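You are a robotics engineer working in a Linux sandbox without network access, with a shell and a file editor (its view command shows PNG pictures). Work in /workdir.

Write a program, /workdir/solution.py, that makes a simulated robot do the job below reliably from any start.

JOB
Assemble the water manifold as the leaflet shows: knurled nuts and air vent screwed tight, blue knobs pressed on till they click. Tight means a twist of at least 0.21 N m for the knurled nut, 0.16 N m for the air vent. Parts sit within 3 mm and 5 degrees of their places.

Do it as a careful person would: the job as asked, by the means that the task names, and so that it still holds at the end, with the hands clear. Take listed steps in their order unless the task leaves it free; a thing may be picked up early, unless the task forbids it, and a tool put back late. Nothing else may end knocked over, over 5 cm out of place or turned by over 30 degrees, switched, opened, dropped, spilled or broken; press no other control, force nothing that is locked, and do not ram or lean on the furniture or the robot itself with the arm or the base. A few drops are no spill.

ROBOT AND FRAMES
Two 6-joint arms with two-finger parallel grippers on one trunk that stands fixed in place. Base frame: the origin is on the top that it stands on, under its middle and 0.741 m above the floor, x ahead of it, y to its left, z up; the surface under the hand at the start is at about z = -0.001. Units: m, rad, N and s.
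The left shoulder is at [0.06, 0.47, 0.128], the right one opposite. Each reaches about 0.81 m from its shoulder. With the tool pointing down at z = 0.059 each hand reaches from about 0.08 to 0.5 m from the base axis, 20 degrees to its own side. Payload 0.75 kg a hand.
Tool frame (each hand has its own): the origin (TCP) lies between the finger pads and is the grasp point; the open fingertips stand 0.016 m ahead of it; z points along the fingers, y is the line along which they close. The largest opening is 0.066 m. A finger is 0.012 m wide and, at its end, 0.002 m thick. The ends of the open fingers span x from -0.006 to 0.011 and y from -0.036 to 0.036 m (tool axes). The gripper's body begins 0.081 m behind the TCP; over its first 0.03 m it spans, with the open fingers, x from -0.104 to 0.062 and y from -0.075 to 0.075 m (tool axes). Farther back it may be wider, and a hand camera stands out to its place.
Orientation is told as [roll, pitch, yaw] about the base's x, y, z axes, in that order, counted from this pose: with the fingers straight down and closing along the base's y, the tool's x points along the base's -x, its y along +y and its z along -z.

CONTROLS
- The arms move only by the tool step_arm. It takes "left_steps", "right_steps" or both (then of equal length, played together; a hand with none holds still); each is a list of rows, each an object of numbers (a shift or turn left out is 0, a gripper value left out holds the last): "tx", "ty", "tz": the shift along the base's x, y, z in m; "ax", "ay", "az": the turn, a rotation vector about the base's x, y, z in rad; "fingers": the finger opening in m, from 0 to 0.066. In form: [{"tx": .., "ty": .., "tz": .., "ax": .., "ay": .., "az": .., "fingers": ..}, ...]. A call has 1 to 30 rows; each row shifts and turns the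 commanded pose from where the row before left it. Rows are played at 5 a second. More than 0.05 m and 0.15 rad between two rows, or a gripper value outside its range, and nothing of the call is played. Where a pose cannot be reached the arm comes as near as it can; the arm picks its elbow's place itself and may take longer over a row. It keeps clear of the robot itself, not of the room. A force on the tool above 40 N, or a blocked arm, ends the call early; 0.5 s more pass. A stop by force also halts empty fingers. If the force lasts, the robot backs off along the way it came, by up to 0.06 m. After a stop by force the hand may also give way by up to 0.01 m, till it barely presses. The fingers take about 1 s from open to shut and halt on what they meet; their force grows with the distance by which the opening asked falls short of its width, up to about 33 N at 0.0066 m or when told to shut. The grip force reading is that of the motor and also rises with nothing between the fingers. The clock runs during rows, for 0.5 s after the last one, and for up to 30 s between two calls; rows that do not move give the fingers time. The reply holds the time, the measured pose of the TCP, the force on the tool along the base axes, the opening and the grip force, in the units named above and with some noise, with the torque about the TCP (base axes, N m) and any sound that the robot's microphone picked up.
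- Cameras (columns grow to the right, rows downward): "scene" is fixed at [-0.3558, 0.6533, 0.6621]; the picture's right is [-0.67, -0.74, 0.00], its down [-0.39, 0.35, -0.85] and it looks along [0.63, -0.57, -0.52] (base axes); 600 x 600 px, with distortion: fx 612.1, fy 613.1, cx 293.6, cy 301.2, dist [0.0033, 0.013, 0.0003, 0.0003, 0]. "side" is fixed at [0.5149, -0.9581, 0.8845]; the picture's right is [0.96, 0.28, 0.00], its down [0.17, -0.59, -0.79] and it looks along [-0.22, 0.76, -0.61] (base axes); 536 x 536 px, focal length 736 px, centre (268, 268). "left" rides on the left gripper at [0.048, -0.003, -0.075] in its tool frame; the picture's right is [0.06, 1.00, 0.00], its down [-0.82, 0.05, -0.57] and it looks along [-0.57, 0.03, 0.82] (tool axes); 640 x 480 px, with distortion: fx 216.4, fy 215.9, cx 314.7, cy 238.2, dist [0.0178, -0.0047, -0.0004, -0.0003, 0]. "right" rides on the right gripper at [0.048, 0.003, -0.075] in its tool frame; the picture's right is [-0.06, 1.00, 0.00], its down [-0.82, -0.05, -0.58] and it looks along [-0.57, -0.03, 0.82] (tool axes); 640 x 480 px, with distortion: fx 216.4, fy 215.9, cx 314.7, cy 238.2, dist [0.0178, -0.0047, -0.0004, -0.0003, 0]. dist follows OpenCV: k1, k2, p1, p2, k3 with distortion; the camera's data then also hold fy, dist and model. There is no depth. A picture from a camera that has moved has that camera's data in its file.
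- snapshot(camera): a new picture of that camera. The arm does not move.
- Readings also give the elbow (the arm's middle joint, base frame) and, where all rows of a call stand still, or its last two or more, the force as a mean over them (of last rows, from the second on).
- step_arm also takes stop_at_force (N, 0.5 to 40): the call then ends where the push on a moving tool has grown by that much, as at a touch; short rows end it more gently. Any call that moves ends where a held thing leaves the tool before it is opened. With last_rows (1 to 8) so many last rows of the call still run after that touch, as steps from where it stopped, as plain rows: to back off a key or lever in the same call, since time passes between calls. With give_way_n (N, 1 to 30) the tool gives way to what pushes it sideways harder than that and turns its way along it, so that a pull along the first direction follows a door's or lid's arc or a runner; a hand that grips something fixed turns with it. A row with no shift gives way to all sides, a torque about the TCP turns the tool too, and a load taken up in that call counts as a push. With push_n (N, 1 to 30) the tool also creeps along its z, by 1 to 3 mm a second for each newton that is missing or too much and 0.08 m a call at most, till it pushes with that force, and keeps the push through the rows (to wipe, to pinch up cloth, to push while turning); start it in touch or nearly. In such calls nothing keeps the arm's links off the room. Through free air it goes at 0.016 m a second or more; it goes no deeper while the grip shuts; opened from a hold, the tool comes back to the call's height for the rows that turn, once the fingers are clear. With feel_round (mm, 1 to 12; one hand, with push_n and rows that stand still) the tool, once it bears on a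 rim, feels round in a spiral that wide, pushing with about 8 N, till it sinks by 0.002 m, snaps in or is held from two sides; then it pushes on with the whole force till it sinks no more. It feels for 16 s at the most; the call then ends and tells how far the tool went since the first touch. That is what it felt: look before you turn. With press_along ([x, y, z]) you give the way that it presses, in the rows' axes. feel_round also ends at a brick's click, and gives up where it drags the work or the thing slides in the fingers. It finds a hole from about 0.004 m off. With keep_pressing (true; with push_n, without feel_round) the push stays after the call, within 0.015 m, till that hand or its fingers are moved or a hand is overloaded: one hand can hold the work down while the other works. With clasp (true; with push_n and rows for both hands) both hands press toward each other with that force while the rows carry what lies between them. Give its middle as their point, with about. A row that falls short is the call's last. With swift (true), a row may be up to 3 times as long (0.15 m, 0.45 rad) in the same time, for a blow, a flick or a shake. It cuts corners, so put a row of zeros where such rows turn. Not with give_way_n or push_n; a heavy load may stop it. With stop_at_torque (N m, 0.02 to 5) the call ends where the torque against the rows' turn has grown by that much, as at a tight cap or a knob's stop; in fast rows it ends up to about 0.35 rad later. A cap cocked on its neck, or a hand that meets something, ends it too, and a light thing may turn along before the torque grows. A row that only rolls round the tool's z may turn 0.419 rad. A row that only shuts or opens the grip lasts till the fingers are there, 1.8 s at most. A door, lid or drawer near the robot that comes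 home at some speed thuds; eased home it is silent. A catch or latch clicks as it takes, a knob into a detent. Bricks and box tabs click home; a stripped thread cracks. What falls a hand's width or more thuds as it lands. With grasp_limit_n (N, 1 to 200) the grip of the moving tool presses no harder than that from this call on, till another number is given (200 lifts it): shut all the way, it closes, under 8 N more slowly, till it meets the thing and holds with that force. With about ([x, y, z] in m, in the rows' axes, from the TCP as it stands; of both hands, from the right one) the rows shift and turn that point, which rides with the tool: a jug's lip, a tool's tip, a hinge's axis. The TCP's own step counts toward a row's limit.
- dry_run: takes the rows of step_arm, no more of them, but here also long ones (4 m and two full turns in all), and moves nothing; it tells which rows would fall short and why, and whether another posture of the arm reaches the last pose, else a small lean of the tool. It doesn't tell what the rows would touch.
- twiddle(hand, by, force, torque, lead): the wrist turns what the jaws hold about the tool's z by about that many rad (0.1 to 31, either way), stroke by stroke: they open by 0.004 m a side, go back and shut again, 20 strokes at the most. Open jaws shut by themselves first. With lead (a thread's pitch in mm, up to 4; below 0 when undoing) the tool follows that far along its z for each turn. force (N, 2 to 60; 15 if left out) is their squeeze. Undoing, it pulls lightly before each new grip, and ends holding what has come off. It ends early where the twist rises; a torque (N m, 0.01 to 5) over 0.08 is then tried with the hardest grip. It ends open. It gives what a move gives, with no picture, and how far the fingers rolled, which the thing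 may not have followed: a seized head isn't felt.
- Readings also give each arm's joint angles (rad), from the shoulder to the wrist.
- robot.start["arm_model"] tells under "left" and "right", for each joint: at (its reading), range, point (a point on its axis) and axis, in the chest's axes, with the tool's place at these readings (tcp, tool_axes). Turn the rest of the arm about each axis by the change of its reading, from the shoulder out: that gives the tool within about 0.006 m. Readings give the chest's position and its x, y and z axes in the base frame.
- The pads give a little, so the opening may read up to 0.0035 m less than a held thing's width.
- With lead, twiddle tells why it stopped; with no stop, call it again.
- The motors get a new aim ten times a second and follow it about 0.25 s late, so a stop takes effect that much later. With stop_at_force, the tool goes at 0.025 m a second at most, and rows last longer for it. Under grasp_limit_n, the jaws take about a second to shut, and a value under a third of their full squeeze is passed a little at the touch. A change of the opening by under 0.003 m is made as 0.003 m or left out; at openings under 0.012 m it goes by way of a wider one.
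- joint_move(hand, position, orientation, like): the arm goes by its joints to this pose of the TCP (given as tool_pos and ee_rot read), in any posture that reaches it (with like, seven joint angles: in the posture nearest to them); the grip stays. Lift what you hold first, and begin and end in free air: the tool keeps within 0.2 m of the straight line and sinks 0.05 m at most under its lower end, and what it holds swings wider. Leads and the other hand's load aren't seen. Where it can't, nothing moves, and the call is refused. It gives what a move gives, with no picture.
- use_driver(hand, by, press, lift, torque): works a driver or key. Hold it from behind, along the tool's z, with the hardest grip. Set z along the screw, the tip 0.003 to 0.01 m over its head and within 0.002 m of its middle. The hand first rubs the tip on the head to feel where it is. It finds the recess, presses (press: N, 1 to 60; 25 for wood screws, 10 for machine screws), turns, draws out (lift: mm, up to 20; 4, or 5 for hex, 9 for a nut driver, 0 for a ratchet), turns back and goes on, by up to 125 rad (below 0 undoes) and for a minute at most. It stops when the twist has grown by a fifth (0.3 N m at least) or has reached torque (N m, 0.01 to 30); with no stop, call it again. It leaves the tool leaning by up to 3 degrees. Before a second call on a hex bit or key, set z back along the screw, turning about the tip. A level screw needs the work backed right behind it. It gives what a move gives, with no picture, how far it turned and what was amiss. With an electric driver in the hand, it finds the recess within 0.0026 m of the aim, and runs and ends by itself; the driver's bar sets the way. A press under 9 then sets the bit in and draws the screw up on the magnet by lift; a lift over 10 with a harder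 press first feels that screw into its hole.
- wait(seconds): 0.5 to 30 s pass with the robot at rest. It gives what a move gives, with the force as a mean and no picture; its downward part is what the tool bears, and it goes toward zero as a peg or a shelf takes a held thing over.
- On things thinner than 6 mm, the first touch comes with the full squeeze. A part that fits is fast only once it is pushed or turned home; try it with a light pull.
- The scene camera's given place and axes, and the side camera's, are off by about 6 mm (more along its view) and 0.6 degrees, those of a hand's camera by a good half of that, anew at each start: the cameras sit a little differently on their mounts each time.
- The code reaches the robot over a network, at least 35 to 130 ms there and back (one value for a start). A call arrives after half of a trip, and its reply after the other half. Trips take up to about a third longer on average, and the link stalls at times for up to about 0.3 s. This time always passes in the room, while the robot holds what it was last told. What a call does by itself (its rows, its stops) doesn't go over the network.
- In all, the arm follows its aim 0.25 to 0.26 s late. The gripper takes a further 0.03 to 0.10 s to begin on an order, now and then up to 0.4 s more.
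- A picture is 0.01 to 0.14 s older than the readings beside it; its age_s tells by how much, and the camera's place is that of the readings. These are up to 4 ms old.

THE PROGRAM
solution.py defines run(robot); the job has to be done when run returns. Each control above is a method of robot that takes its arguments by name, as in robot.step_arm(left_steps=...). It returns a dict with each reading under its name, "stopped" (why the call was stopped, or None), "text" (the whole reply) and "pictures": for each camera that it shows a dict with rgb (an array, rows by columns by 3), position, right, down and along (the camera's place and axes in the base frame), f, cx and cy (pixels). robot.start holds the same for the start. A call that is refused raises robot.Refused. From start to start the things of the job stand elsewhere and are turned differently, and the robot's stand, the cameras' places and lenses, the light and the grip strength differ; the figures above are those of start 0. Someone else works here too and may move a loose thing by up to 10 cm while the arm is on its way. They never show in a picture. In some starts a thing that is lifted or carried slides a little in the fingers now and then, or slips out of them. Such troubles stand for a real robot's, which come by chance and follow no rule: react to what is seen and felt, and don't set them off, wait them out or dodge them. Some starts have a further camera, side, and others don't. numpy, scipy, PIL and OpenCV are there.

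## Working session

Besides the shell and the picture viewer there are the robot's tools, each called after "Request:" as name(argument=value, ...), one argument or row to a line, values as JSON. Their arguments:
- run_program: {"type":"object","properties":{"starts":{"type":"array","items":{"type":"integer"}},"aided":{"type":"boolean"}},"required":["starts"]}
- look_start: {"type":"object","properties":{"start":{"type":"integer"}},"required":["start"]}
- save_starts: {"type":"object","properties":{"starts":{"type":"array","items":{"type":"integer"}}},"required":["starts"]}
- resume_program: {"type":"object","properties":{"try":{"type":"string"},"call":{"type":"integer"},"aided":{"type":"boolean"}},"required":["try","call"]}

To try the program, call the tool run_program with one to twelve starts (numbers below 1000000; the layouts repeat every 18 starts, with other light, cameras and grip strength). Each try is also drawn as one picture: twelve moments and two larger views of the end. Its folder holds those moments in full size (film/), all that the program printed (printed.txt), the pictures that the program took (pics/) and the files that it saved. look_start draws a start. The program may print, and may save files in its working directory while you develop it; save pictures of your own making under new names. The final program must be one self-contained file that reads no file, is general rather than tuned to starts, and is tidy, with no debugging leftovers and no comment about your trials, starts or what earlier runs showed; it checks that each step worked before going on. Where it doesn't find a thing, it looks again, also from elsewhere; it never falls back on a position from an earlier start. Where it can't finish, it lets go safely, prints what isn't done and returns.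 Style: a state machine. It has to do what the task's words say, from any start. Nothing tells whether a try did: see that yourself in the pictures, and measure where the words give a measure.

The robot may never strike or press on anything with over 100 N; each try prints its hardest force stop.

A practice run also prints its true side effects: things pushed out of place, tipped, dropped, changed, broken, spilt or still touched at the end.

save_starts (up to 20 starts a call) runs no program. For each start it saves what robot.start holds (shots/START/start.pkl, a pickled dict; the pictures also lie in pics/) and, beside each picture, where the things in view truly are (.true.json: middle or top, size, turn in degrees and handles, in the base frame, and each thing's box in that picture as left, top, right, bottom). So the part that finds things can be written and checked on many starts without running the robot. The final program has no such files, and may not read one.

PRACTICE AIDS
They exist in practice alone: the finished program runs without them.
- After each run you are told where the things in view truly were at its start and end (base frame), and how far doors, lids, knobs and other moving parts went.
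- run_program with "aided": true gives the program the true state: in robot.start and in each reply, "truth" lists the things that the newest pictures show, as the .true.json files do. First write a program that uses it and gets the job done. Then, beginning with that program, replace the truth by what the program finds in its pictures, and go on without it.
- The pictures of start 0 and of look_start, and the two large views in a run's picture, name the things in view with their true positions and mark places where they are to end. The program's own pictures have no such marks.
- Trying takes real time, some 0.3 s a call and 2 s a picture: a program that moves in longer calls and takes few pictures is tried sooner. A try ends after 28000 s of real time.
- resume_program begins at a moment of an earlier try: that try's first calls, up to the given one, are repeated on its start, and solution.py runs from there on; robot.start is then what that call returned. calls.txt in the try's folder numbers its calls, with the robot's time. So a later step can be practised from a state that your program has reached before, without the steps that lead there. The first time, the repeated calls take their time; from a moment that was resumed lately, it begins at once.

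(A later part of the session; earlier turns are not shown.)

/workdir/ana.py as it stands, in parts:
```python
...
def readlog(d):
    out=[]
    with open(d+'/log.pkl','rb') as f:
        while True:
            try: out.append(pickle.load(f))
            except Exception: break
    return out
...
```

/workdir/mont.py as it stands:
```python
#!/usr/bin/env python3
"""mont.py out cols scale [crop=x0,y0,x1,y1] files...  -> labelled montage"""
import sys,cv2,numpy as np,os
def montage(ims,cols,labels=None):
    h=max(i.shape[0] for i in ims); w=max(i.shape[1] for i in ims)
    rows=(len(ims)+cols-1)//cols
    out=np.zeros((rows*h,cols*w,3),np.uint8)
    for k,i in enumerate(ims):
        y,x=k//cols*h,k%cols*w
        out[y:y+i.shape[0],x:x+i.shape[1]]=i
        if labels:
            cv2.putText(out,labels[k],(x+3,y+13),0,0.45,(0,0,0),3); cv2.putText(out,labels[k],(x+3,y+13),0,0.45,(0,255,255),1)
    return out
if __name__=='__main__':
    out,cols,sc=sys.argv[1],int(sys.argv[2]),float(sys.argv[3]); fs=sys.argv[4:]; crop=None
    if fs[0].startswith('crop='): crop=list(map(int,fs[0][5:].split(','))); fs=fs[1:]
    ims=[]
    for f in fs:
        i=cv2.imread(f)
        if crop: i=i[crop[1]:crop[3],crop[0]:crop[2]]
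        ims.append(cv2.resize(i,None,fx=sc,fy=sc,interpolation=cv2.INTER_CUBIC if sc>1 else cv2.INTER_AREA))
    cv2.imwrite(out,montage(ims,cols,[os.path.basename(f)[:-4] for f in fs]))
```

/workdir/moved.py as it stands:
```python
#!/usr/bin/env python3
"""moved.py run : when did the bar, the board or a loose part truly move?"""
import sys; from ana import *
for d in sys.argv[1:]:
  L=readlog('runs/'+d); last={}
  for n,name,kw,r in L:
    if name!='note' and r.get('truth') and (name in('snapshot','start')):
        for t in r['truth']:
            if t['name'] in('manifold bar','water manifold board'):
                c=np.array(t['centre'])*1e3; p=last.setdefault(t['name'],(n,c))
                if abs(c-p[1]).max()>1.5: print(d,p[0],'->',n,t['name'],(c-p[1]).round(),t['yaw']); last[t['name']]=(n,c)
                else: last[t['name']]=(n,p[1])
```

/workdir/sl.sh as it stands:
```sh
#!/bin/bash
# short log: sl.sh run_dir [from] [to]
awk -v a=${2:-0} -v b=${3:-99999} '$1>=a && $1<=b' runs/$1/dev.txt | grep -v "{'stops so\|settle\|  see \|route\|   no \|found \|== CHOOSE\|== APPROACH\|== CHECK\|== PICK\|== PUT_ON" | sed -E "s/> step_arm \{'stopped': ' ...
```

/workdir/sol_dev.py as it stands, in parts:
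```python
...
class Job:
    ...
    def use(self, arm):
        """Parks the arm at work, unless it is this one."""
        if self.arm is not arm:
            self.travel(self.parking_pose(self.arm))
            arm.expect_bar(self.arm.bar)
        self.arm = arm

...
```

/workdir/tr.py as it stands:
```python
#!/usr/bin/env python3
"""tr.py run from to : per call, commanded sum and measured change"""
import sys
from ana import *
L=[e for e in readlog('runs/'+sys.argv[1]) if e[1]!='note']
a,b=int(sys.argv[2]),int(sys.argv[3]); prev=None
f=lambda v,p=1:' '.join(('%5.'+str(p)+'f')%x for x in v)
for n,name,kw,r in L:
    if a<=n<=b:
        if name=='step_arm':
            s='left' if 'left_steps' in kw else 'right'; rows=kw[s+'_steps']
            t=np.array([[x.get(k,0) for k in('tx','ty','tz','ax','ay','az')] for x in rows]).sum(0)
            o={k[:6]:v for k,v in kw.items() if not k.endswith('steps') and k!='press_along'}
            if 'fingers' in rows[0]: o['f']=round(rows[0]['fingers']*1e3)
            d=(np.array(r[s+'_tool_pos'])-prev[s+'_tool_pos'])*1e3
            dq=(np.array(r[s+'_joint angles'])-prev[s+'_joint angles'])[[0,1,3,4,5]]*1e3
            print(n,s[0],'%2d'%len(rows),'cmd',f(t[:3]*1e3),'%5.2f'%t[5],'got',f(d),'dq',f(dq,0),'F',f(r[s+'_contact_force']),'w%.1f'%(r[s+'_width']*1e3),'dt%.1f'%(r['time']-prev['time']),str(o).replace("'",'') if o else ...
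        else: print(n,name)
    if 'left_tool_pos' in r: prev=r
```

Request:
run_program(
  starts=[36,38,40,41,43,48],
  aided=true,
)

```text
start 36: the program ran to its end; ended at 1136 s after 605 calls; force stops 0; side effects: none; picture: runs/021_start36/film.png
truly, at the start (base frame, m): valve insert middle [0.127, 0.173, 0.028], turned 109.0 degrees; valve insert middle [0.133, 0.231, 0.028], turned 121.0 degrees; valve insert middle [0.221, 0.234, 0.028], turned 24.0 degrees; valve insert middle [0.36, 0.173, 0.028], turned -142.0 degrees; knurled nut middle [0.322, 0.239, 0.013], turned -83.0 degrees; valve knob middle [0.177, -0.259, 0.014], turned -93.0 degrees; knurled nut middle [0.377, 0.039, 0.013], turned -35.0 degrees; valve knob middle [0.252, -0.263, 0.014], turned -93.0 degrees; knurled nut middle [0.41, 0.2, 0.013], turned 103.0 degrees; valve knob middle [0.294, 0.051, 0.014], turned 16.0 degrees; knurled nut middle [0.385, -0.047, 0.013], turned 39.0 degrees; valve knob middle [0.322, -0.029, 0.014], turned 38.0 degrees; air vent middle [0.089, -0.209, 0.016], turned -160.0 degrees; water manifold board middle [0.265, -0.019, 0.005], turned -93.0 degrees; manifold bar middle [0.195, -0.016, 0.037], turned -93.0 degrees; teal t-shirt middle [0.542, -0.208, 0.029], its own corners (two of the hem, then the upper outer ends) [[0.622, -0.208, -0.002], [0.549, -0.212, -0.002], [0.498, -0.107, -0.002], [0.593, -0.288, -0.002]], the middle of its top edge [0.46, -0.181, 0.002], 20% lying open
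truly, at the end (base frame, m): valve insert middle [0.192, -0.048, 0.078], turned -169.0 degrees; valve insert middle [0.201, 0.071, 0.078], turned -169.0 degrees; valve insert middle [0.197, 0.011, 0.078], turned 71.0 degrees; valve insert middle [0.188, -0.107, 0.078], turned -15.0 degrees; knurled nut middle [0.2, 0.072, 0.069], turned -51.0 degrees; valve knob middle [0.197, 0.011, 0.098], turned -150.0 degrees; knurled nut middle [0.196, 0.012, 0.069], turned 18.0 degrees; valve knob middle [0.192, -0.048, 0.098], turned -53.0 degrees; knurled nut middle [0.192, -0.048, 0.069], turned -175.0 degrees; valve knob middle [0.201, 0.071, 0.098], turned 61.0 degrees; knurled nut middle [0.188, -0.108, 0.069], turned -37.0 degrees; valve knob middle [0.188, -0.107, 0.098], turned -34.0 degrees; air vent middle [0.184, -0.164, 0.084], turned 140.0 degrees; folded teal t-shirt middle [0.49, -0.49, 0.032], turned 88.0 degrees; folded teal t-shirt middle [0.489, -0.484, 0.011], turned 86.0 degrees; linen tray middle [0.49, -0.487, 0.003], turned 87.0 degrees
The manifold is assembled.

start 38: the program ran to its end; ended at 1226 s after 621 calls; force stops 1, the hardest at 42 N; side effects: none; picture: runs/021_start38/film.png
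truly, at the start (base frame, m): valve insert middle [0.079, 0.154, 0.015], turned 12.0 degrees; valve insert middle [0.163, 0.217, 0.023], turned -41.0 degrees; valve insert middle [0.075, -0.059, 0.002], turned 96.0 degrees; valve insert middle [0.345, 0.059, 0.023], turned 168.0 degrees; knurled nut middle [0.258, 0.271, 0.009], turned -79.0 degrees; valve knob middle [0.202, -0.215, 0.01], turned 128.0 degrees; knurled nut middle [0.398, 0.176, 0.007], turned 24.0 degrees; valve knob middle [0.356, -0.214, 0.01], turned -177.0 degrees; knurled nut middle [0.335, 0.268, 0.009], turned 92.0 degrees; valve knob middle [0.419, 0.09, 0.008], turned -44.0 degrees; knurled nut middle [0.339, -0.01, 0.009], turned 151.0 degrees; valve knob middle [0.273, 0.117, 0.01], turned -122.0 degrees; air vent middle [0.403, -0.199, 0.027], turned -79.0 degrees; manifold bar middle [0.203, 0.009, 0.033], turned -79.0 degrees; water manifold board middle [0.271, 0.024, 0.001], turned -79.0 degrees; water manifold leaflet middle [0.551, 0.276, 0.125], turned -79.0 degrees
truly, at the end (base frame, m): valve insert middle [0.195, 0.052, 0.074], turned 88.0 degrees; valve insert middle [0.184, 0.111, 0.074], turned 25.0 degrees; valve insert middle [0.205, -0.008, 0.074], turned -132.0 degrees; knurled nut middle [0.184, 0.111, 0.065], turned -53.0 degrees; valve knob middle [0.195, 0.052, 0.094], turned 115.0 degrees; knurled nut middle [0.195, 0.052, 0.065], turned -39.0 degrees; valve knob middle [0.205, -0.008, 0.094], turned 146.0 degrees; knurled nut middle [0.205, -0.007, 0.065], turned 146.0 degrees; valve knob middle [0.184, 0.111, 0.094], turned 115.0 degrees; knurled nut middle [0.215, -0.066, 0.065], turned 88.0 degrees; valve knob middle [0.216, -0.066, 0.094], turned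 -42.0 degrees; air vent middle [0.225, -0.121, 0.079], turned -101.0 degrees; water manifold leaflet middle [0.551, 0.276, 0.125], turned -79.0 degrees; folded teal t-shirt middle [0.606, -0.376, 0.028], turned 102.0 degrees; folded teal t-shirt middle [0.604, -0.371, 0.007], turned 100.0 degrees; linen tray middle [0.606, -0.373, -0.001], turned 101.0 degrees
approach: the knurled nut is not seen clearly
The manifold is assembled.

start 40: the program ran to its end; ended at 1298 s after 626 calls; force stops 0; side effects: none; picture: runs/021_start40/film.png
truly, at the start (base frame, m): valve insert middle [0.104, 0.095, 0.014], turned 1.0 degrees; valve insert middle [0.139, 0.183, 0.022], turned -140.0 degrees; valve insert middle [0.231, 0.214, 0.022], turned -11.0 degrees; valve insert middle [0.381, 0.09, 0.022], turned -46.0 degrees; knurled nut middle [0.31, 0.205, 0.007], turned 19.0 degrees; valve knob middle [0.374, -0.258, 0.009], turned -8.0 degrees; knurled nut middle [0.434, 0.045, 0.005], turned -158.0 degrees; valve knob middle [0.158, -0.255, 0.007], turned -117.0 degrees; knurled nut middle [0.358, 0.218, 0.007], turned -82.0 degrees; valve knob middle [0.446, -0.193, 0.009], turned -135.0 degrees; knurled nut middle [0.384, -0.026, 0.007], turned 122.0 degrees; valve knob middle [0.319, 0.101, 0.009], turned 135.0 degrees; air vent middle [0.295, -0.266, 0.014], turned 164.0 degrees; manifold bar middle [0.217, -0.05, 0.031], turned -82.0 degrees; water manifold board middle [0.287, -0.039, -0.001], turned -82.0 degrees; water manifold leaflet middle [0.566, 0.24, 0.124], turned -84.0 degrees
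truly, at the end (base frame, m): valve insert middle [0.233, -0.125, 0.073], turned 67.0 degrees; valve insert middle [0.205, 0.052, 0.073], turned -49.0 degrees; valve insert middle [0.214, -0.007, 0.073], turned 62.0 degrees; valve insert middle [0.223, -0.066, 0.073], turned 38.0 degrees; knurled nut middle [0.214, -0.006, 0.063], turned 74.0 degrees; valve knob middle [0.223, -0.066, 0.093], turned -39.0 degrees; knurled nut middle [0.223, -0.066, 0.063], turned 45.0 degrees; valve knob middle [0.214, -0.007, 0.093], turned 59.0 degrees; knurled nut middle [0.205, 0.053, 0.063], turned 67.0 degrees; valve knob middle [0.233, -0.125, 0.093], turned -125.0 degrees; knurled nut middle [0.232, -0.125, 0.063], turned -161.0 degrees; valve knob middle [0.205, 0.052, 0.093], turned -157.0 degrees; air vent middle [0.241, -0.18, 0.078], turned -155.0 degrees; water manifold leaflet middle [0.566, 0.24, 0.124], turned -84.0 degrees; folded teal t-shirt middle [0.596, -0.46, 0.027], turned 98.0 degrees; folded teal t-shirt middle [0.594, -0.454, 0.005], turned 97.0 degrees
pick: the fingers missed the knurled nut
The manifold is assembled.

start 41: the program ran to its end; ended at 974 s after 462 calls; force stops 0; side effects: none; picture: runs/021_start41/film.png
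truly, at the start (base frame, m): valve insert middle [0.181, 0.317, 0.02], turned 38.0 degrees; valve insert middle [0.209, 0.257, 0.028], turned 122.0 degrees; valve insert middle [0.303, 0.319, 0.028], turned -90.0 degrees; valve insert middle [0.371, 0.126, 0.028], turned -132.0 degrees; knurled nut middle [0.392, 0.301, 0.013], turned 17.0 degrees; valve knob middle [0.259, -0.142, 0.014], turned 71.0 degrees; knurled nut middle [0.466, 0.184, 0.013], turned 36.0 degrees; valve knob middle [0.34, -0.181, 0.014], turned -90.0 degrees; knurled nut middle [0.506, 0.069, 0.009], turned -9.0 degrees; valve knob middle [0.361, 0.024, 0.014], turned -75.0 degrees; knurled nut middle [0.476, -0.087, 0.013], turned 52.0 degrees; valve knob middle [0.44, 0.085, 0.014], turned 93.0 degrees; air vent middle [0.425, -0.182, 0.031], turned -90.0 degrees; manifold bar middle [0.271, 0.063, 0.037], turned -90.0 degrees; water manifold board middle [0.341, 0.064, 0.005], turned -90.0 degrees; water manifold leaflet middle [0.651, 0.312, 0.129], turned -94.0 degrees
truly, at the end (base frame, m): valve insert middle [0.272, 0.163, 0.078], turned 96.0 degrees; valve insert middle [0.271, 0.043, 0.078], turned 131.0 degrees; valve insert middle [0.272, 0.103, 0.078], turned -60.0 degrees; valve insert middle [0.27, -0.018, 0.079], turned -95.0 degrees; knurled nut middle [0.272, 0.163, 0.069], turned 41.0 degrees; valve knob middle [0.26, -0.142, 0.014], turned 71.0 degrees; knurled nut middle [0.271, 0.043, 0.069], turned 103.0 degrees; valve knob middle [0.34, -0.182, 0.014], turned -90.0 degrees; knurled nut middle [0.272, 0.103, 0.069], turned -46.0 degrees; valve knob middle [0.361, 0.024, 0.014], turned -75.0 degrees; knurled nut middle [0.273, -0.016, 0.094], turned -44.0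 degrees; valve knob middle [0.441, 0.085, 0.014], turned 93.0 degrees; air vent middle [0.425, -0.182, 0.031], turned -90.0 degrees; folded teal t-shirt middle [0.589, -0.396, 0.032], turned 90.0 degrees; folded teal t-shirt middle [0.588, -0.39, 0.011], turned 89.0 degrees; linen tray middle [0.589, -0.393, 0.003], turned 90.0 degrees
pick: the left arm did not get through (stopped in row 7 (left hand): the held thing left the tool; the commanded pose is now the measured one)
put_on: the knurled nut does not go on
check: the knurled nut is not on its port
choose: no knurled nut is in sight
choose: no knurled nut is in sight
choose: no knurled nut is in sight
choose: no knurled nut is in sight
choose: no knurled nut is in reach
choose: no knurled nut is in sight
choose: no knurled nut is in sight
Not done: the knurled nut at -80 mm along the bar.
Not done: the air vent at -136 mm along the bar.
Not done: the valve knob at +100 mm along the bar.
Not done: the valve knob at +40 mm along the bar.
Not done: the valve knob at -20 mm along the bar.
Not done: the valve knob at -80 mm along the bar.

start 43: the program ran to its end; ended at 1101 s after 573 calls; force stops 0; side effects: none; picture: runs/021_start43/film.png
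truly, at the start (base frame, m): valve insert middle [0.119, 0.224, 0.026], turned -143.0 degrees; valve insert middle [0.1, 0.167, 0.018], turned 86.0 degrees; valve insert middle [0.181, 0.192, 0.026], turned -170.0 degrees; valve insert middle [0.377, 0.131, 0.026], turned 113.0 degrees; knurled nut middle [0.292, 0.241, 0.011], turned -87.0 degrees; valve knob middle [0.259, -0.257, 0.013], turned 66.0 degrees; knurled nut middle [0.313, 0.025, 0.011], turned -121.0 degrees; valve knob middle [0.126, -0.235, 0.011], turned 62.0 degrees; knurled nut middle [0.362, 0.245, 0.011], turned -87.0 degrees; valve knob middle [0.285, 0.083, 0.013], turned 21.0 degrees; knurled nut middle [0.372, -0.158, 0.011], turned -61.0 degrees; valve knob middle [0.311, 0.16, 0.013], turned 2.0 degrees; air vent middle [0.319, -0.234, 0.018], turned 166.0 degrees; water manifold leaflet middle [0.531, 0.266, 0.128], turned -85.0 degrees; water manifold board middle [0.269, -0.005, 0.003], turned -87.0 degrees; manifold bar middle [0.2, -0.01, 0.035], turned -87.0 degrees
truly, at the end (base frame, m): valve insert middle [0.197, 0.089, 0.076], turned -59.0 degrees; valve insert middle [0.198, 0.029, 0.076], turned 167.0 degrees; valve insert middle [0.203, -0.09, 0.076], turned 35.0 degrees; valve insert middle [0.201, -0.031, 0.076], turned 167.0 degrees; knurled nut middle [0.196, 0.09, 0.067], turned -52.0 degrees; valve knob middle [0.201, -0.031, 0.097], turned 39.0 degrees; knurled nut middle [0.201, -0.03, 0.067], turned -60.0 degrees; valve knob middle [0.198, 0.029, 0.097], turned -95.0 degrees; knurled nut middle [0.199, 0.03, 0.067], turned -27.0 degrees; valve knob middle [0.203, -0.09, 0.097], turned 78.0 degrees; knurled nut middle [0.203, -0.09, 0.067], turned -123.0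 degrees; valve knob middle [0.197, 0.089, 0.097], turned 61.0 degrees; air vent middle [0.205, -0.146, 0.082], turned -159.0 degrees; water manifold leaflet middle [0.531, 0.266, 0.128], turned -85.0 degrees; folded teal t-shirt middle [0.543, -0.45, 0.03], turned 94.0 degrees; folded teal t-shirt middle [0.541, -0.444, 0.009], turned 92.0 degrees
The manifold is assembled.

start 48: the program ran to its end; ended at 1144 s after 596 calls; force stops 1, the hardest at 48 N; side effects: none; picture: runs/021_start48/film.png
truly, at the start (base frame, m): valve insert middle [0.044, 0.15, 0.026], turned 153.0 degrees; valve insert middle [-0.034, 0.244, 0.005], turned -83.0 degrees; valve insert middle [0.122, 0.306, 0.026], turned -78.0 degrees; valve insert middle [0.24, 0.084, 0.026], turned -166.0 degrees; knurled nut middle [0.215, 0.304, 0.012], turned 54.0 degrees; valve knob middle [0.194, -0.136, 0.013], turned -95.0 degrees; knurled nut middle [0.28, 0.174, 0.012], turned 14.0 degrees; valve knob middle [0.086, -0.127, 0.01], turned 37.0 degrees; knurled nut middle [0.265, 0.326, 0.012], turned -78.0 degrees; valve knob middle [0.275, -0.056, 0.013], turned 158.0 degrees; knurled nut middle [0.253, 0.026, 0.012], turned 88.0 degrees; valve knob middle [0.309, 0.075, 0.013], turned 86.0 degrees; air vent middle [0.347, -0.157, 0.03], turned -78.0 degrees; water manifold leaflet middle [0.467, 0.305, 0.128], turned -78.0 degrees; teal t-shirt middle [0.53, -0.046, 0.027], its own corners (two of the hem, then the upper outer ends) [[0.606, -0.026, -0.003], [0.537, -0.049, -0.003], [0.461, 0.04, -0.003], [0.599, -0.11, -0.003]], the middle of its top edge [0.443, -0.041, 0.001], 20% lying open; water manifold board middle [0.213, 0.065, 0.004], turned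 -78.0 degrees
truly, at the end (base frame, m): valve insert middle [0.161, -0.03, 0.077], turned -131.0 degrees; valve insert middle [0.125, 0.146, 0.077], turned 94.0 degrees; valve insert middle [0.149, 0.029, 0.077], turned -2.0 degrees; valve insert middle [0.137, 0.087, 0.077], turned -89.0 degrees; knurled nut middle [0.125, 0.147, 0.067], turned 80.0 degrees; valve knob middle [0.149, 0.029, 0.097], turned -17.0 degrees; knurled nut middle [0.149, 0.029, 0.067], turned 70.0 degrees; valve knob middle [0.137, 0.087, 0.097], turned -155.0 degrees; knurled nut middle [0.137, 0.088, 0.067], turned -11.0 degrees; valve knob middle [0.161, -0.03, 0.097], turned 175.0 degrees; knurled nut middle [0.161, -0.03, 0.067], turned -5.0 degrees; valve knob middle [0.125, 0.146, 0.097], turned 165.0 degrees; air vent middle [0.173, -0.085, 0.082], turned -107.0 degrees; water manifold leaflet middle [0.467, 0.305, 0.128], turned -78.0 degrees; folded teal t-shirt middle [0.552, -0.332, 0.031], turned 103.0 degrees; folded teal t-shirt middle [0.55, -0.327, 0.01], turned 101.0 degrees
The manifold is assembled.
```

```bash
cd /workdir; python3 moved.py 021_start36 021_start38 021_start40 021_start41 021_start43 021_start48 | cut -c1-120 | head -30; W=150 ./sl.sh 021_start41 130 420 | grep -v stroke | cut -c1-150 | head -70
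```

```text
021_start36 447 -> 464 manifold bar [-2. -3.  0.] -94.0
021_start36 464 -> 481 manifold bar [ 0. -6.  0.] -94.0
021_start36 482 -> 503 manifold bar [ 0. -4.  0.] -94.0
021_start38 607 -> 619 manifold bar [-1.  3.  0.] -80.0
021_start40 308 -> 333 manifold bar [2. 2. 0.] -82.0
021_start40 333 -> 368 manifold bar [2. 1. 0.] -80.0
021_start43 281 -> 318 manifold bar [ 0. -2.  0.] -88.0
021_start48 200 -> 247 manifold bar [ 0. -2.  0.] -78.0
130 == SET_ASIDE t231 real 296 cpu 15
134 held 0.93 [2.3 0.1 14.2] change [0.6 0.1 0.8] 2.5 err[-0.8 0.3 -0.5] t2/1
141 move l ed nut [51.0 238.8 8.0] t0 -> seat 100 cost 1.9 pitch 0 lean 0/0 open 48
144 again 0.89 err[-1.3 0.5 -0.0] t0/0 err[-1.6 1.0 0.1] t0/0 brass 867 q 0.91 shows 1.00 rival 0.72 knurled nut 90
150 width 30.4 33.3 [3.1 -0.2 12.8]
153 held 0.86 [4.0 0.1 16.5] change [0.9 0.1 3.6] 0.5 err[-1.4 0.1 -0.1] t1/1
157 proud [-0.2 0.2 0.0] [ 0. -0.5 7.7]
158 == SCREW t284 real 367 cpu 16
178 > the torque grew by the amount asked
183 tighten 0.29 0.35 0.4 w 30.2
188 CHECK knurled nut 0.83 like 0.46 up 0.0 1 err[-0.3 0.3 0.3] t1/0
188 move l ed nut [47.5 127.5 8.0] t0 -> seat 40 cost 2.1 pitch 0 lean 0/0 open 48
190 again 0.92 err[-0.8 0.2 0.0] t0/0 err[-1.3 0.8 -0.2] t0/0 brass 909 q 0.98 shows 1.00 rival 0.79 knurled nut 180
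200 width 30.4 33.3 [3.5 1.2 13.1]
203 held 0.85 [3.4 0.1 12.5] change [-0.2 0.1 -0.7] -0.0 err[-0.4 0.3 0.5] t0/0
205 proud [0.4 0.4 0.6] [ 1.7 -1. 11.2]
206 == SCREW t382 real 592 cpu 18
226 > the torque grew by the amount asked
231 tighten 0.3 0.36 0.36 w 30.2
236 CHECK knurled nut 0.82 like 0.50 up 0.2 1 err[-0.9 0.2 0.1] t1/0
236 move l ed nut [124.4 121.4 8.0] t0 -> seat -20 cost 3.3 pitch 0 lean 0/0 open 48
238 again 0.86 err[-0.7 1.4 0.0] t0/0 err[-0.9 1.8 -0.3] t0/0 brass 875 q 0.97 shows 1.00 rival 0.84 knurled nut 180
244 width 30.7 32.8 [3.3 0.1 13.7]
245 > the held thing left the tool
246 TROUBLE the left arm did not get through (stopped in row 7 (left hand): the held thing left the tool; the commanded pose is now the measured one)
246 == RECOVER t462 real 776 cpu 20
247 == SURVEY t464 real 776 cpu 20
261 move l ed nut [125.6 119.9 8.0] t0 -> seat -20 cost 2.8 pitch 0 lean 0/0 open 48
265 again 0.85 err[-0.0 0.6 0.0] t0/0 err[-0.2 1.1 -0.1] t0/0 brass 875 q 0.97 shows 1.00 rival 0.82 knurled nut 180
275 width 30.7 33.1 [2.3 2.4 11.6]
278 held 0.82 [2.5 0.1 11.3] change [0.2 0.1 -0.3] 0.0 err[-0.8 -0.3 -0.1] t0/0
282 proud [0.1 0.6 0.5] [ 0.7 -1.8 12.5]
283 == SCREW t535 real 848 cpu 24
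303 > the torque grew by the amount asked
308 tighten 0.27 0.36 0.33 w 30.2
313 CHECK knurled nut 0.84 like 0.58 up 0.3 1 err[-1.2 -0.2 0.4] t1/0
313 move r ed nut [137.1 -150.2 8.0] t0 -> seat -80 cost 4.4 pitch 0 lean 0/0 open 48
318 again 0.77 err[1.2 2.8 -0.0] t0/0 err[1.1 2.7 0.5] t0/0 brass 872 q 0.92 shows 1.00 rival 0.74 knurled nut 64
318 move r ed nut [136.1 -149.3 8.5] t0 -> seat -80 cost 4.1 pitch 0 lean 0/0 open 48
320 again 0.83 err[0.6 2.9 -0.0] t0/0 err[1.0 2.6 0.3] t0/0 brass 942 q 0.96 shows 1.00 rival 0.77 knurled nut 69
330 width 31.0 33.7 [0.3 0.7 11.4]
334 held 0.77 [0.9 -0.3 10.2] change [0.6 -0.3 -1.2] -0.2 err[-0.4 1.0 0.5] t1/1
340 proud [4.7 4.1 10.5] [ 1.3 1.5 18.8]
341 > FELT [0.0, 0.0017, -0.0017]}
342 proud [4.3 6.2 8.5] [2.8 6.2 3.3]
343 > FELT [-0.004, -0.0014, -0.0003]}
344 proud [0.3 4.8 7.9] [5.1 8.9 5.5]
344 TROUBLE the knurled nut does not go on
344 == RECOVER t691 real 1273 cpu 26
347 held 0.29 [0.9 -0.3 10.2] change [0.0 0.0 0.0] 0.0 err[-4.9 0.7 -7.4] t2/54
352 proud [1.8 -0.0 3.7] [ 1.2 3.5 12.2]
353 > SANK [-0.0005, -0.0019, -0.002]
354 proud [1.2 -1.0 2.3] [4.1 8.6 5.7]
355 > FELT [0.0029, 0.0026, 0.0001]}
356 proud [4.5 2.1 2.4] [3.4 6.5 5.1]
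357 == SCREW t737 real 1453 cpu 26
368 CHECK knurled nut 0.33 like 0.80 up 9.2 4 err[-1.9 0.2 -15.7] t4/48
368 TROUBLE the knurled nut is not on its port
368 == RECOVER t764 real 1520 cpu 27
368 == SURVEY t764 real 1520 cpu 27
381 TROUBLE no knurled nut is in sight
381 == RECOVER t790 real 1547 cpu 31
381 == SURVEY t790 real 1547 cpu 31
394 TROUBLE no knurled nut is in sight
394 == RECOVER t819 real 1572 cpu 34
394 == SURVEY t819 real 1572 cpu 34
408 TROUBLE no knurled nut is in sight
408 == RECOVER t849 real 1600 cpu 39
408 == SURVEY t849 real 1600 cpu 39
```

```bash
cd /workdir && awk '$1>=313 && $1<=347' runs/021_start41/dev.txt | grep -v "stops so" | cut -c1-120; python3 tr.py 021_start41 321 343 | cut -c1-170; python3 mont.py v/a.png 3 1 runs/021_start41/dbg/0334_held.jpg runs/021_start41/dbg/0347_held.jpg runs/021_start41/dbg/0368_check.jpg
```

```text
313   see left bar 0.69 n 615 [-0.9 0.0 -0.1 | 0.1 0.1 0.1]
313   see left board 0.94 n 172 [-0.2 0.2 -0.3 | 0.0 -0.1 -0.0]
313   CHECK knurled nut 0.84 like 0.58 up 0.3 1 err[-1.2 -0.2 0.4] t1/0
313 == CHOOSE t601 real 1068 cpu 24
313 == APPROACH t601 real 1069 cpu 24
313   move r ed nut [137.1 -150.2 8.0] t0 -> seat -80 cost 4.4 pitch 0 lean 0/0 open 48
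313   route 36 crowd 0
315   route 42 crowd 0
318   see right bar 0.62 n 211 [-0.6 0.3 -1.7 | -0.3 0.0 0.1]
318   see right board 0.91 n 147 [0.4 -0.4 -1.9 | 0.1 0.2 -0.1]
318    no valve knob [213.9 -106.3 10.3] blue 655 q 0.14 shows 0.69 rival 0.90 valve knob 180
318    no valve knob [219.0 -160.4 10.3] blue 333 q 0.07 shows 0.38 rival 1.00 valve knob 0
318    no valve knob [222.7 -147.7 10.3] blue 62 q -0.02 shows 0.22 rival -169.69 valve knob 180
318   again 0.77 err[1.2 2.8 -0.0] t0/0 err[1.1 2.7 0.5] t0/0 brass 872 q 0.92 shows 1.00 rival 0.74 knurled nut 64
318   move r ed nut [136.1 -149.3 8.5] t0 -> seat -80 cost 4.1 pitch 0 lean 0/0 open 48
318   route 5 crowd 0
320   see right bar 0.62 n 354 [0.5 -0.0 -0.2 | 0.1 0.0 0.2]
320   see right board 0.81 n 120 [0.2 -0.1 -0.5 | 0.0 0.1 -0.1]
320    no valve knob [219.7 -109.6 10.3] blue 996 q 0.12 shows 0.81 rival 0.86 valve knob 180
320    no valve knob [230.9 -88.6 10.3] blue 379 q 0.10 shows 0.86 rival 0.94 valve knob 180
320    no valve knob [216.1 -166.6 10.3] blue 253 q 0.07 shows 0.25 rival 0.85 valve knob 0
320    no valve knob [219.5 -148.5 10.3] blue 86 q -0.03 shows 0.31 rival -133.50 valve knob 180
320   again 0.83 err[0.6 2.9 -0.0] t0/0 err[1.0 2.6 0.3] t0/0 brass 942 q 0.96 shows 1.00 rival 0.77 knurled nut 69
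320 == PICK t622 real 1086 cpu 25
325     settle [-4.8 -2.4 0.8 | -0.4 0.5 0.0]
326     settle [-4.7 -2.9 0.5 | -0.5 0.5 0.4]
327     settle [-3.9 -2.1 2.7 | -0.5 0.5 0.4]
328     settle [-2.7 -1.0 2.1 | -0.2 0.2 0.0]
330   width 31.0 33.7 [0.3 0.7 11.4]
331 == PUT_ON t636 real 1099 cpu 25
331   route 45 crowd 8
334   see right bar 0.68 n 562 [-0.5 0.7 -0.2 | 0.2 0.0 -0.1]
334   see right board 0.94 n 147 [-0.1 0.6 -0.3 | -0.1 -0.1 -0.0]
334   held 0.77 [0.9 -0.3 10.2] change [0.6 -0.3 -1.2] -0.2 err[-0.4 1.0 0.5] t1/1
335     settle [-2.5 -0.6 0.5 | 0.4 -0.9 -0.0]
336     settle [4.3 3.6 0.2 | 1.4 -2.6 0.1]
337     settle [-3.0 -1.7 0.4 | -0.0 -0.7 0.1]
338     settle [-3.0 -1.7 0.4 | -0.0 -0.7 0.1]
340   proud [4.7 4.1 10.5] [ 1.3  1.5 18.8]
341    > step_arm {'the right tool went since the first touch': [0.0, 0.0017, -0.0017]}
342   proud [4.3 6.2 8.5] [2.8 6.2 3.3]
343    > step_arm {'the right tool went since the first touch': [-0.004, -0.0014, -0.0003]}
344   proud [0.3 4.8 7.9] [5.1 8.9 5.5]
344 TROUBLE the knurled nut does not go on
344 == RECOVER t691 real 1273 cpu 26
345 == PUT_ON t692 real 1276 cpu 26
345   route 9 crowd 12
347   see right bar 0.68 n 570 [0.3 0.1 0.3 | 0.1 -0.0 -0.0]
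347   see right board 0.90 n 146 [0.0 0.4 0.2 | -0.1 -0.1 0.0]
347   held 0.29 [0.9 -0.3 10.2] change [0.0 0.0 0.0] 0.0 err[-4.9 0.7 -7.4] t2/54
321 r  1 cmd   0.0   0.0   0.0  0.00 got  -0.3   0.6  -0.2 dq     0    -2     3     5    -5 F   6.8   5.6   2.4 w49.0 dt1.6 {grasp_: 200, f: 49} 
322 r  5 cmd   5.4   4.3  -5.0  0.32 got   5.1   4.4  -8.0 dq     2    -3    33    -4   -63 F   8.5   9.0   2.8 w49.0 dt1.6  
323 r  5 cmd   0.6   0.8 -23.0  0.01 got   1.3   1.4 -16.3 dq    -2    -6    65     0   -74 F   2.7   2.6   0.1 w49.0 dt1.6  
324 r  5 cmd  -2.3  -2.0 -41.4  0.01 got  -1.9  -1.7 -30.7 dq     0    30    47     4   -50 F   2.8   3.0   3.2 w49.0 dt1.6  
325 r  2 cmd   1.9   3.1  18.5  0.00 got  -1.1   0.0  -4.7 dq     0    -2    17     3   -16 F  13.8  12.6  -1.3 w49.0 dt0.9  
326 r  2 cmd  -0.6   0.3   0.5 -0.01 got  -0.3   0.3  -0.1 dq     0     0    -1     2     0 F   6.5   5.7  -2.6 w49.0 dt1.0  
327 r  2 cmd  -0.4   0.1   0.5  0.01 got  -0.8  -0.7  -1.5 dq     0    -5    17     0   -12 F  10.8  10.1  -0.6 w49.0 dt1.0  
328 r  2 cmd  -1.7  -1.2   0.5  0.00 got  -1.3  -1.3   0.0 dq     0     0    -2     0    10 F   0.4  -0.8  -4.0 w49.0 dt0.9  
329 r  2 cmd  -0.2   0.3   1.1 -0.01 got  -0.1   0.0   0.0 dq     0     0     0    -2     0 F  -1.1  -2.4  -4.9 w49.0 dt1.0  
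330 r  1 cmd   0.0   0.0   0.0  0.00 got  -0.2  -0.1   0.1 dq     2     0     0     0     2 F  -1.8  -1.7   0.5 w31.0 dt1.4 {grasp_: 200, f: 0} 
331 r  7 cmd   1.7   1.8  31.6 -0.02 got   2.6   4.7  52.9 dq     3     4  -183    -3   169 F  -9.6 -10.5  -2.2 w31.0 dt1.9  
332 r 30 cmd -158.8  59.8  93.7 -2.42 got -155.3  63.1  77.9 dq   295  -327   340     5   -50 F   7.9  14.5   3.8 w31.0 dt6.7  
333 r 16 cmd -44.1   4.8 -45.9 -0.67 got -44.4   2.1 -26.7 dq    75   -19   121    12   -32 F  -3.3  -8.8  -2.2 w31.0 dt3.8  
334 snapshot
335 r  2 cmd   2.0  -1.1  13.6  0.00 got   0.3   0.2  -3.6 dq     0    -4    19    -2   -22 F   5.3  13.5   1.0 w31.0 dt1.1  
336 r  2 cmd  -8.3  -5.6  -0.5 -0.01 got  -6.2  -4.2  -0.6 dq     0    -3     5    20    26 F   5.6  12.7  -0.3 w31.0 dt1.0  
337 r  2 cmd   7.9   6.3   0.5  0.01 got   6.4   4.9   0.1 dq     0     0     0   -20   -37 F   5.3  12.5  -0.1 w31.0 dt1.0  
338 r  2 cmd  -0.4   0.6   0.0  0.00 got   0.0   0.0   0.0 dq     0     0     0     0     0 F   5.4  12.4   0.8 w31.0 dt0.9  
339 r  2 cmd   0.2   0.4   0.1 -0.00 got   0.9   0.2  -0.1 dq     2    -2     6   -10    -9 F   5.6  14.6   0.9 w31.0 dt1.0  
340 r 14 cmd  -0.2   0.2 -67.2  0.01 got   0.5   2.7 -29.9 dq     2     7    89    -2  -118 F   1.3   1.5  18.8 w29.9 dt3.4  
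341 r  6 cmd   0.0   0.0   0.0  0.00 got  -0.1   1.5  -1.9 dq     1    28   -42    -1    40 F   0.9  -4.5   7.2 w29.9 dt16.7 {push_n: 4, feel_r: 3} 
342 joint_move
343 r  6 cmd   0.0   0.0   0.0  0.00 got  -3.9  -1.2  -0.2 dq    11   -31    56   -13   -49 F   8.9  12.5   8.6 w29.9 dt17.2 {push_n: 4, feel_r: 3} 
```

View /workdir/v/a.png

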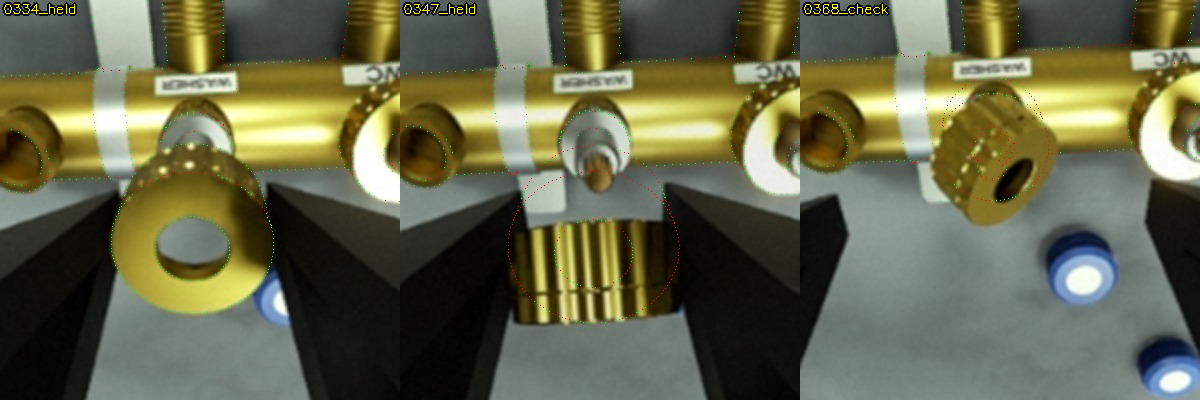

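```bash
cd /workdir && cat > exp/l1.py <<'EOF'
import sys,glob; sys.path.insert(0,'/workdir/exp')
from off import *
import matplotlib; matplotlib.use('Agg'); import matplotlib.pyplot as plt
EOF
python3 -c "import matplotlib" 2>&1 | tail -1; cat > exp/l1.py <<'EOF'
import sys,glob; sys.path.insert(0,'/workdir/exp')
from off import *
d='runs/'+sys.argv[1]; side=sys.argv[2]; a,b=int(sys.argv[3]),int(sys.argv[4])
f=lambda v:' '.join('%4.0f'%x for x in v[:5]*1e3)
for n,name,tag,data in ana.readlog(d):
    if name=='note' and tag=='move' and data[0]==side and a<=n<=b:
        s,start,target,got,aim,way,k,free,extra=data
        print(n,'%2d'%k,'want',f(np.clip(target-start,-.999,.999)),'| miss',f(target-got),'| lead',f(aim-got),'| way',''.join('-0+'[int(w)+1] for w in way[:5]),'| ex',f(extra[0]),f(extra[1]))
EOF
python3 exp/l1.py 021_start41 right 0 360
```

```text
ModuleNotFoundError: No module named 'matplotlib'
4  8 want  145 -337  530    3 -206 | miss    0   -6    8    3   -7 | lead    2  -44    9    4  -10 | way +-++- | ex    0    0    0    0    0    0    0    0    0    0
6 22 want -960 -755  770 -107    0 | miss   -0    4   -2    1    9 | lead   -3  -16   -1   -0   -1 | way --+-0 | ex    0    0    0    0    0    0    0    0    0    0
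17 31 want  829  868 -774    2  -83 | miss    0   -3    3   -2    3 | lead    2   -7  -10   -1    0 | way ++-+- | ex    0    0    0    0    0    0    0    0    0    0
19  6 want  -21   49  -41  340  174 | miss   -2   -1    1    4    1 | lead   -5   -5  -12    5    4 | way -+-++ | ex    0    0    0    0    0    0    0    0    0    0
21 10 want   12  -10   10 -675 -350 | miss   -2   -5    3   -2   -1 | lead   -0  -46    4   -4   -4 | way +-+-- | ex    0    0    0    0    0    0    0    0    0    0
24 32 want -811 -938  824  341  287 | miss   -6   -2    4    6    1 | lead   -8  -21    5    7    4 | way --+++ | ex    0    0    0    0    0    0    0    0    0    0
256 29 want  733  702 -533    3 -169 | miss    8  -17   20   -9   -7 | lead   11  -19    7   -7  -10 | way ++-+- | ex    0    0    0    0    0    0    0    0    0    0
258  6 want  -58  -80  144  371   15 | miss   10  -15   15   -2   -6 | lead    8  -49   16   -0   -3 | way --+++ | ex    0    0    0    0    0    0    0    0    0    0
260 11 want   86  174 -246 -759  -57 | miss    9  -16   23  -11   -8 | lead   11  -19   10  -12  -11 | way ++--- | ex    0    0    0    0    0    0    0    0    0    0
263 31 want -736 -818  672  372  187 | miss   -4  -16    9    6    2 | lead   -6  -36   10    8    5 | way --+++ | ex    0    0    0    0    0    0    0    0    0    0
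317 42 want  483  999 -999    3  -80 | miss    6  -28   48    3   -7 | lead    8  -34   35    5  -10 | way ++-+- | ex    0    0    0    0    0    0    0    0    0    0
319  5 want    8   -6   -1    8   23 | miss    3  -10   14   11  -19 | lead    5  -60   49   12  -16 | way +-0++ | ex    0    0    0    0    0    0    0    0    0    0
322  4 want    2  -16   76    4  -70 | miss    0  -13   43    8   -7 | lead    3  -63   44   10  -10 | way +-++- | ex    0    0    0    0    0    0    0    0    0    0
323  4 want    0   -8  109    8  -79 | miss    2   -2   44    8   -5 | lead    5  -51   45   10   -8 | way 0-++- | ex    0    0    0    0    0    0    0    0    0    0
324  4 want    2    8   80    8  -50 | miss    2  -22   33    4   -0 | lead    5  -28   36    8   -5 | way ++++- | ex    0   -1    0    0   -2    0    0    2    2    0
325  1 want    2  -18   45    4  -16 | miss    2  -16   28    1   -0 | lead    5  -66   33    6   -6 | way +-++- | ex    0   -1    0    0   -2    1   -2    4    4    0
326  1 want    2  -16   28    1   -0 | miss    2  -16   29   -1   -0 | lead    6  -68   36    5   -6 | way +-++0 | ex    0   -3    0    0   -2    2   -2    6    4    0
327  1 want    2  -16   29   -1   -0 | miss    2  -11   12   -1   12 | lead    7  -65   21    4    5 | way +-+00 | ex    0   -5    0    0   -2    3   -2    8    4    0
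328  1 want    2  -11   12   -1   12 | miss    2  -11   14   -1    2 | lead    8  -67   25    4    5 | way +-+0+ | ex    0   -7    0    0   -2    4   -2   10    4    0
329  1 want    2  -11   14   -1    2 | miss    2  -11   14    1    2 | lead    9  -69   25    5    5 | way +-+0+ | ex    0   -9    0    0   -2    4   -2   10    4    1
331  6 want    0  -17 -151    0  168 | miss   -3  -21   32    3   -1 | lead    4  -29   19    8    3 | way 0+-0+ | ex    0  -10    0    0   -2    5   -2   10    4    1
333 45 want  381 -373  483    4  -97 | miss   11  -27   22  -13  -15 | lead   18  -34   33   -8  -20 | way ++++- | ex    0  -10    0    0   -2    5   -2   10    4    1
335  1 want    9  -23   50  -14  -47 | miss    9  -19   31  -12  -25 | lead   16  -74   42  -13  -31 | way +-+-- | ex    0  -10    0    0   -2    5   -2   10    4    1
336  1 want    0    0    0    9    7 | miss    0    3   -5  -11  -19 | lead   16  -71   37   -5  -14 | way 000++ | ex    0  -10    0   -2   -4    7   -2   10    4    1
337  1 want    9  -16   26  -32  -51 | miss    9  -16   26  -12  -14 | lead   18  -71   37  -15  -22 | way +-+-- | ex    0  -10    0   -2   -4    7   -2   10    2   -1
338  1 want    9  -16   26  -12  -14 | miss    9  -16   26  -12  -14 | lead   20  -71   37  -17  -24 | way +-+-- | ex    0  -10    0   -4   -6    9   -2   10    2   -1
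339  1 want    9  -16   26  -12  -14 | miss    7  -14   20   -2   -5 | lead   19  -69   31   -9  -17 | way +-+-- | ex    0  -10    0   -6   -8   10   -2   10    2   -1
340 13 want    7   12  120   -2 -132 | miss    5    5   31    0  -14 | lead   17   -1   42   -8  -27 | way +++-- | ex    0  -10    0   -7  -10   10   -2   10    2   -1
345  3 want    0  -13  -45    0   58 | miss   -3    6    1    1   -2 | lead    2  -49  -12   -1    1 | way 0--0+ | ex    0  -10    0   -7  -10   10   -2   10    2   -1
346  9 want  -12   -2  -65   15   95 | miss    2   -7   10   -4   -4 | lead   -0  -14   -3   -0   -3 | way -+-++ | ex    0   -8    0   -7  -10   10   -2   10    2   -1
348  2 want    2   -1   35   -3  -35 | miss   -9    6   -9    4    8 | lead    3  -47    2   -4   -5 | way +-+-- | ex    1   -8    2   -7  -10   10   -4   10    1   -3
349  1 want   -9    6   -9    4    8 | miss   -3    4   -7    2    7 | lead   -5   -5  -18    4    7 | way -+-++ | ex    1   -6    2   -5   -8    8   -4    8    1   -3
350  1 want    0    0    0   -6   -0 | miss    1   -6   10    7   -7 | lead   -4  -11   -8    1    0 | way 000-0 | ex   -0   -6    0   -5   -8    8   -3    8    1   -1
351  1 want    0    0    0   10    3 | miss    0    0    0   -1    3 | lead   -4  -11   -8    2    5 | way 000++ | ex   -0   -6    0   -3   -8    8   -3    8    1   -1
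352 13 want   -2   24  103    4 -126 | miss    2   10    0    4    1 | lead   -1    3    9    6  -10 | way -+++- | ex   -0   -6    0   -3   -8    8   -3    8    1    0
358  1 want    8   18  -34   -1   63 | miss   -6    4   -1    2    2 | lead    4   -3  -14   -3    6 | way ++--+ | ex   -0   -6    0   -3   -8    8   -3    8    1    0
359  1 want    0    0    0  -12    2 | miss    0   -4    5    1   -4 | lead    4   -7   -9   -3    0 | way 000-+ | ex   -0   -6   -0   -3   -8    6   -1    8    1    1
```

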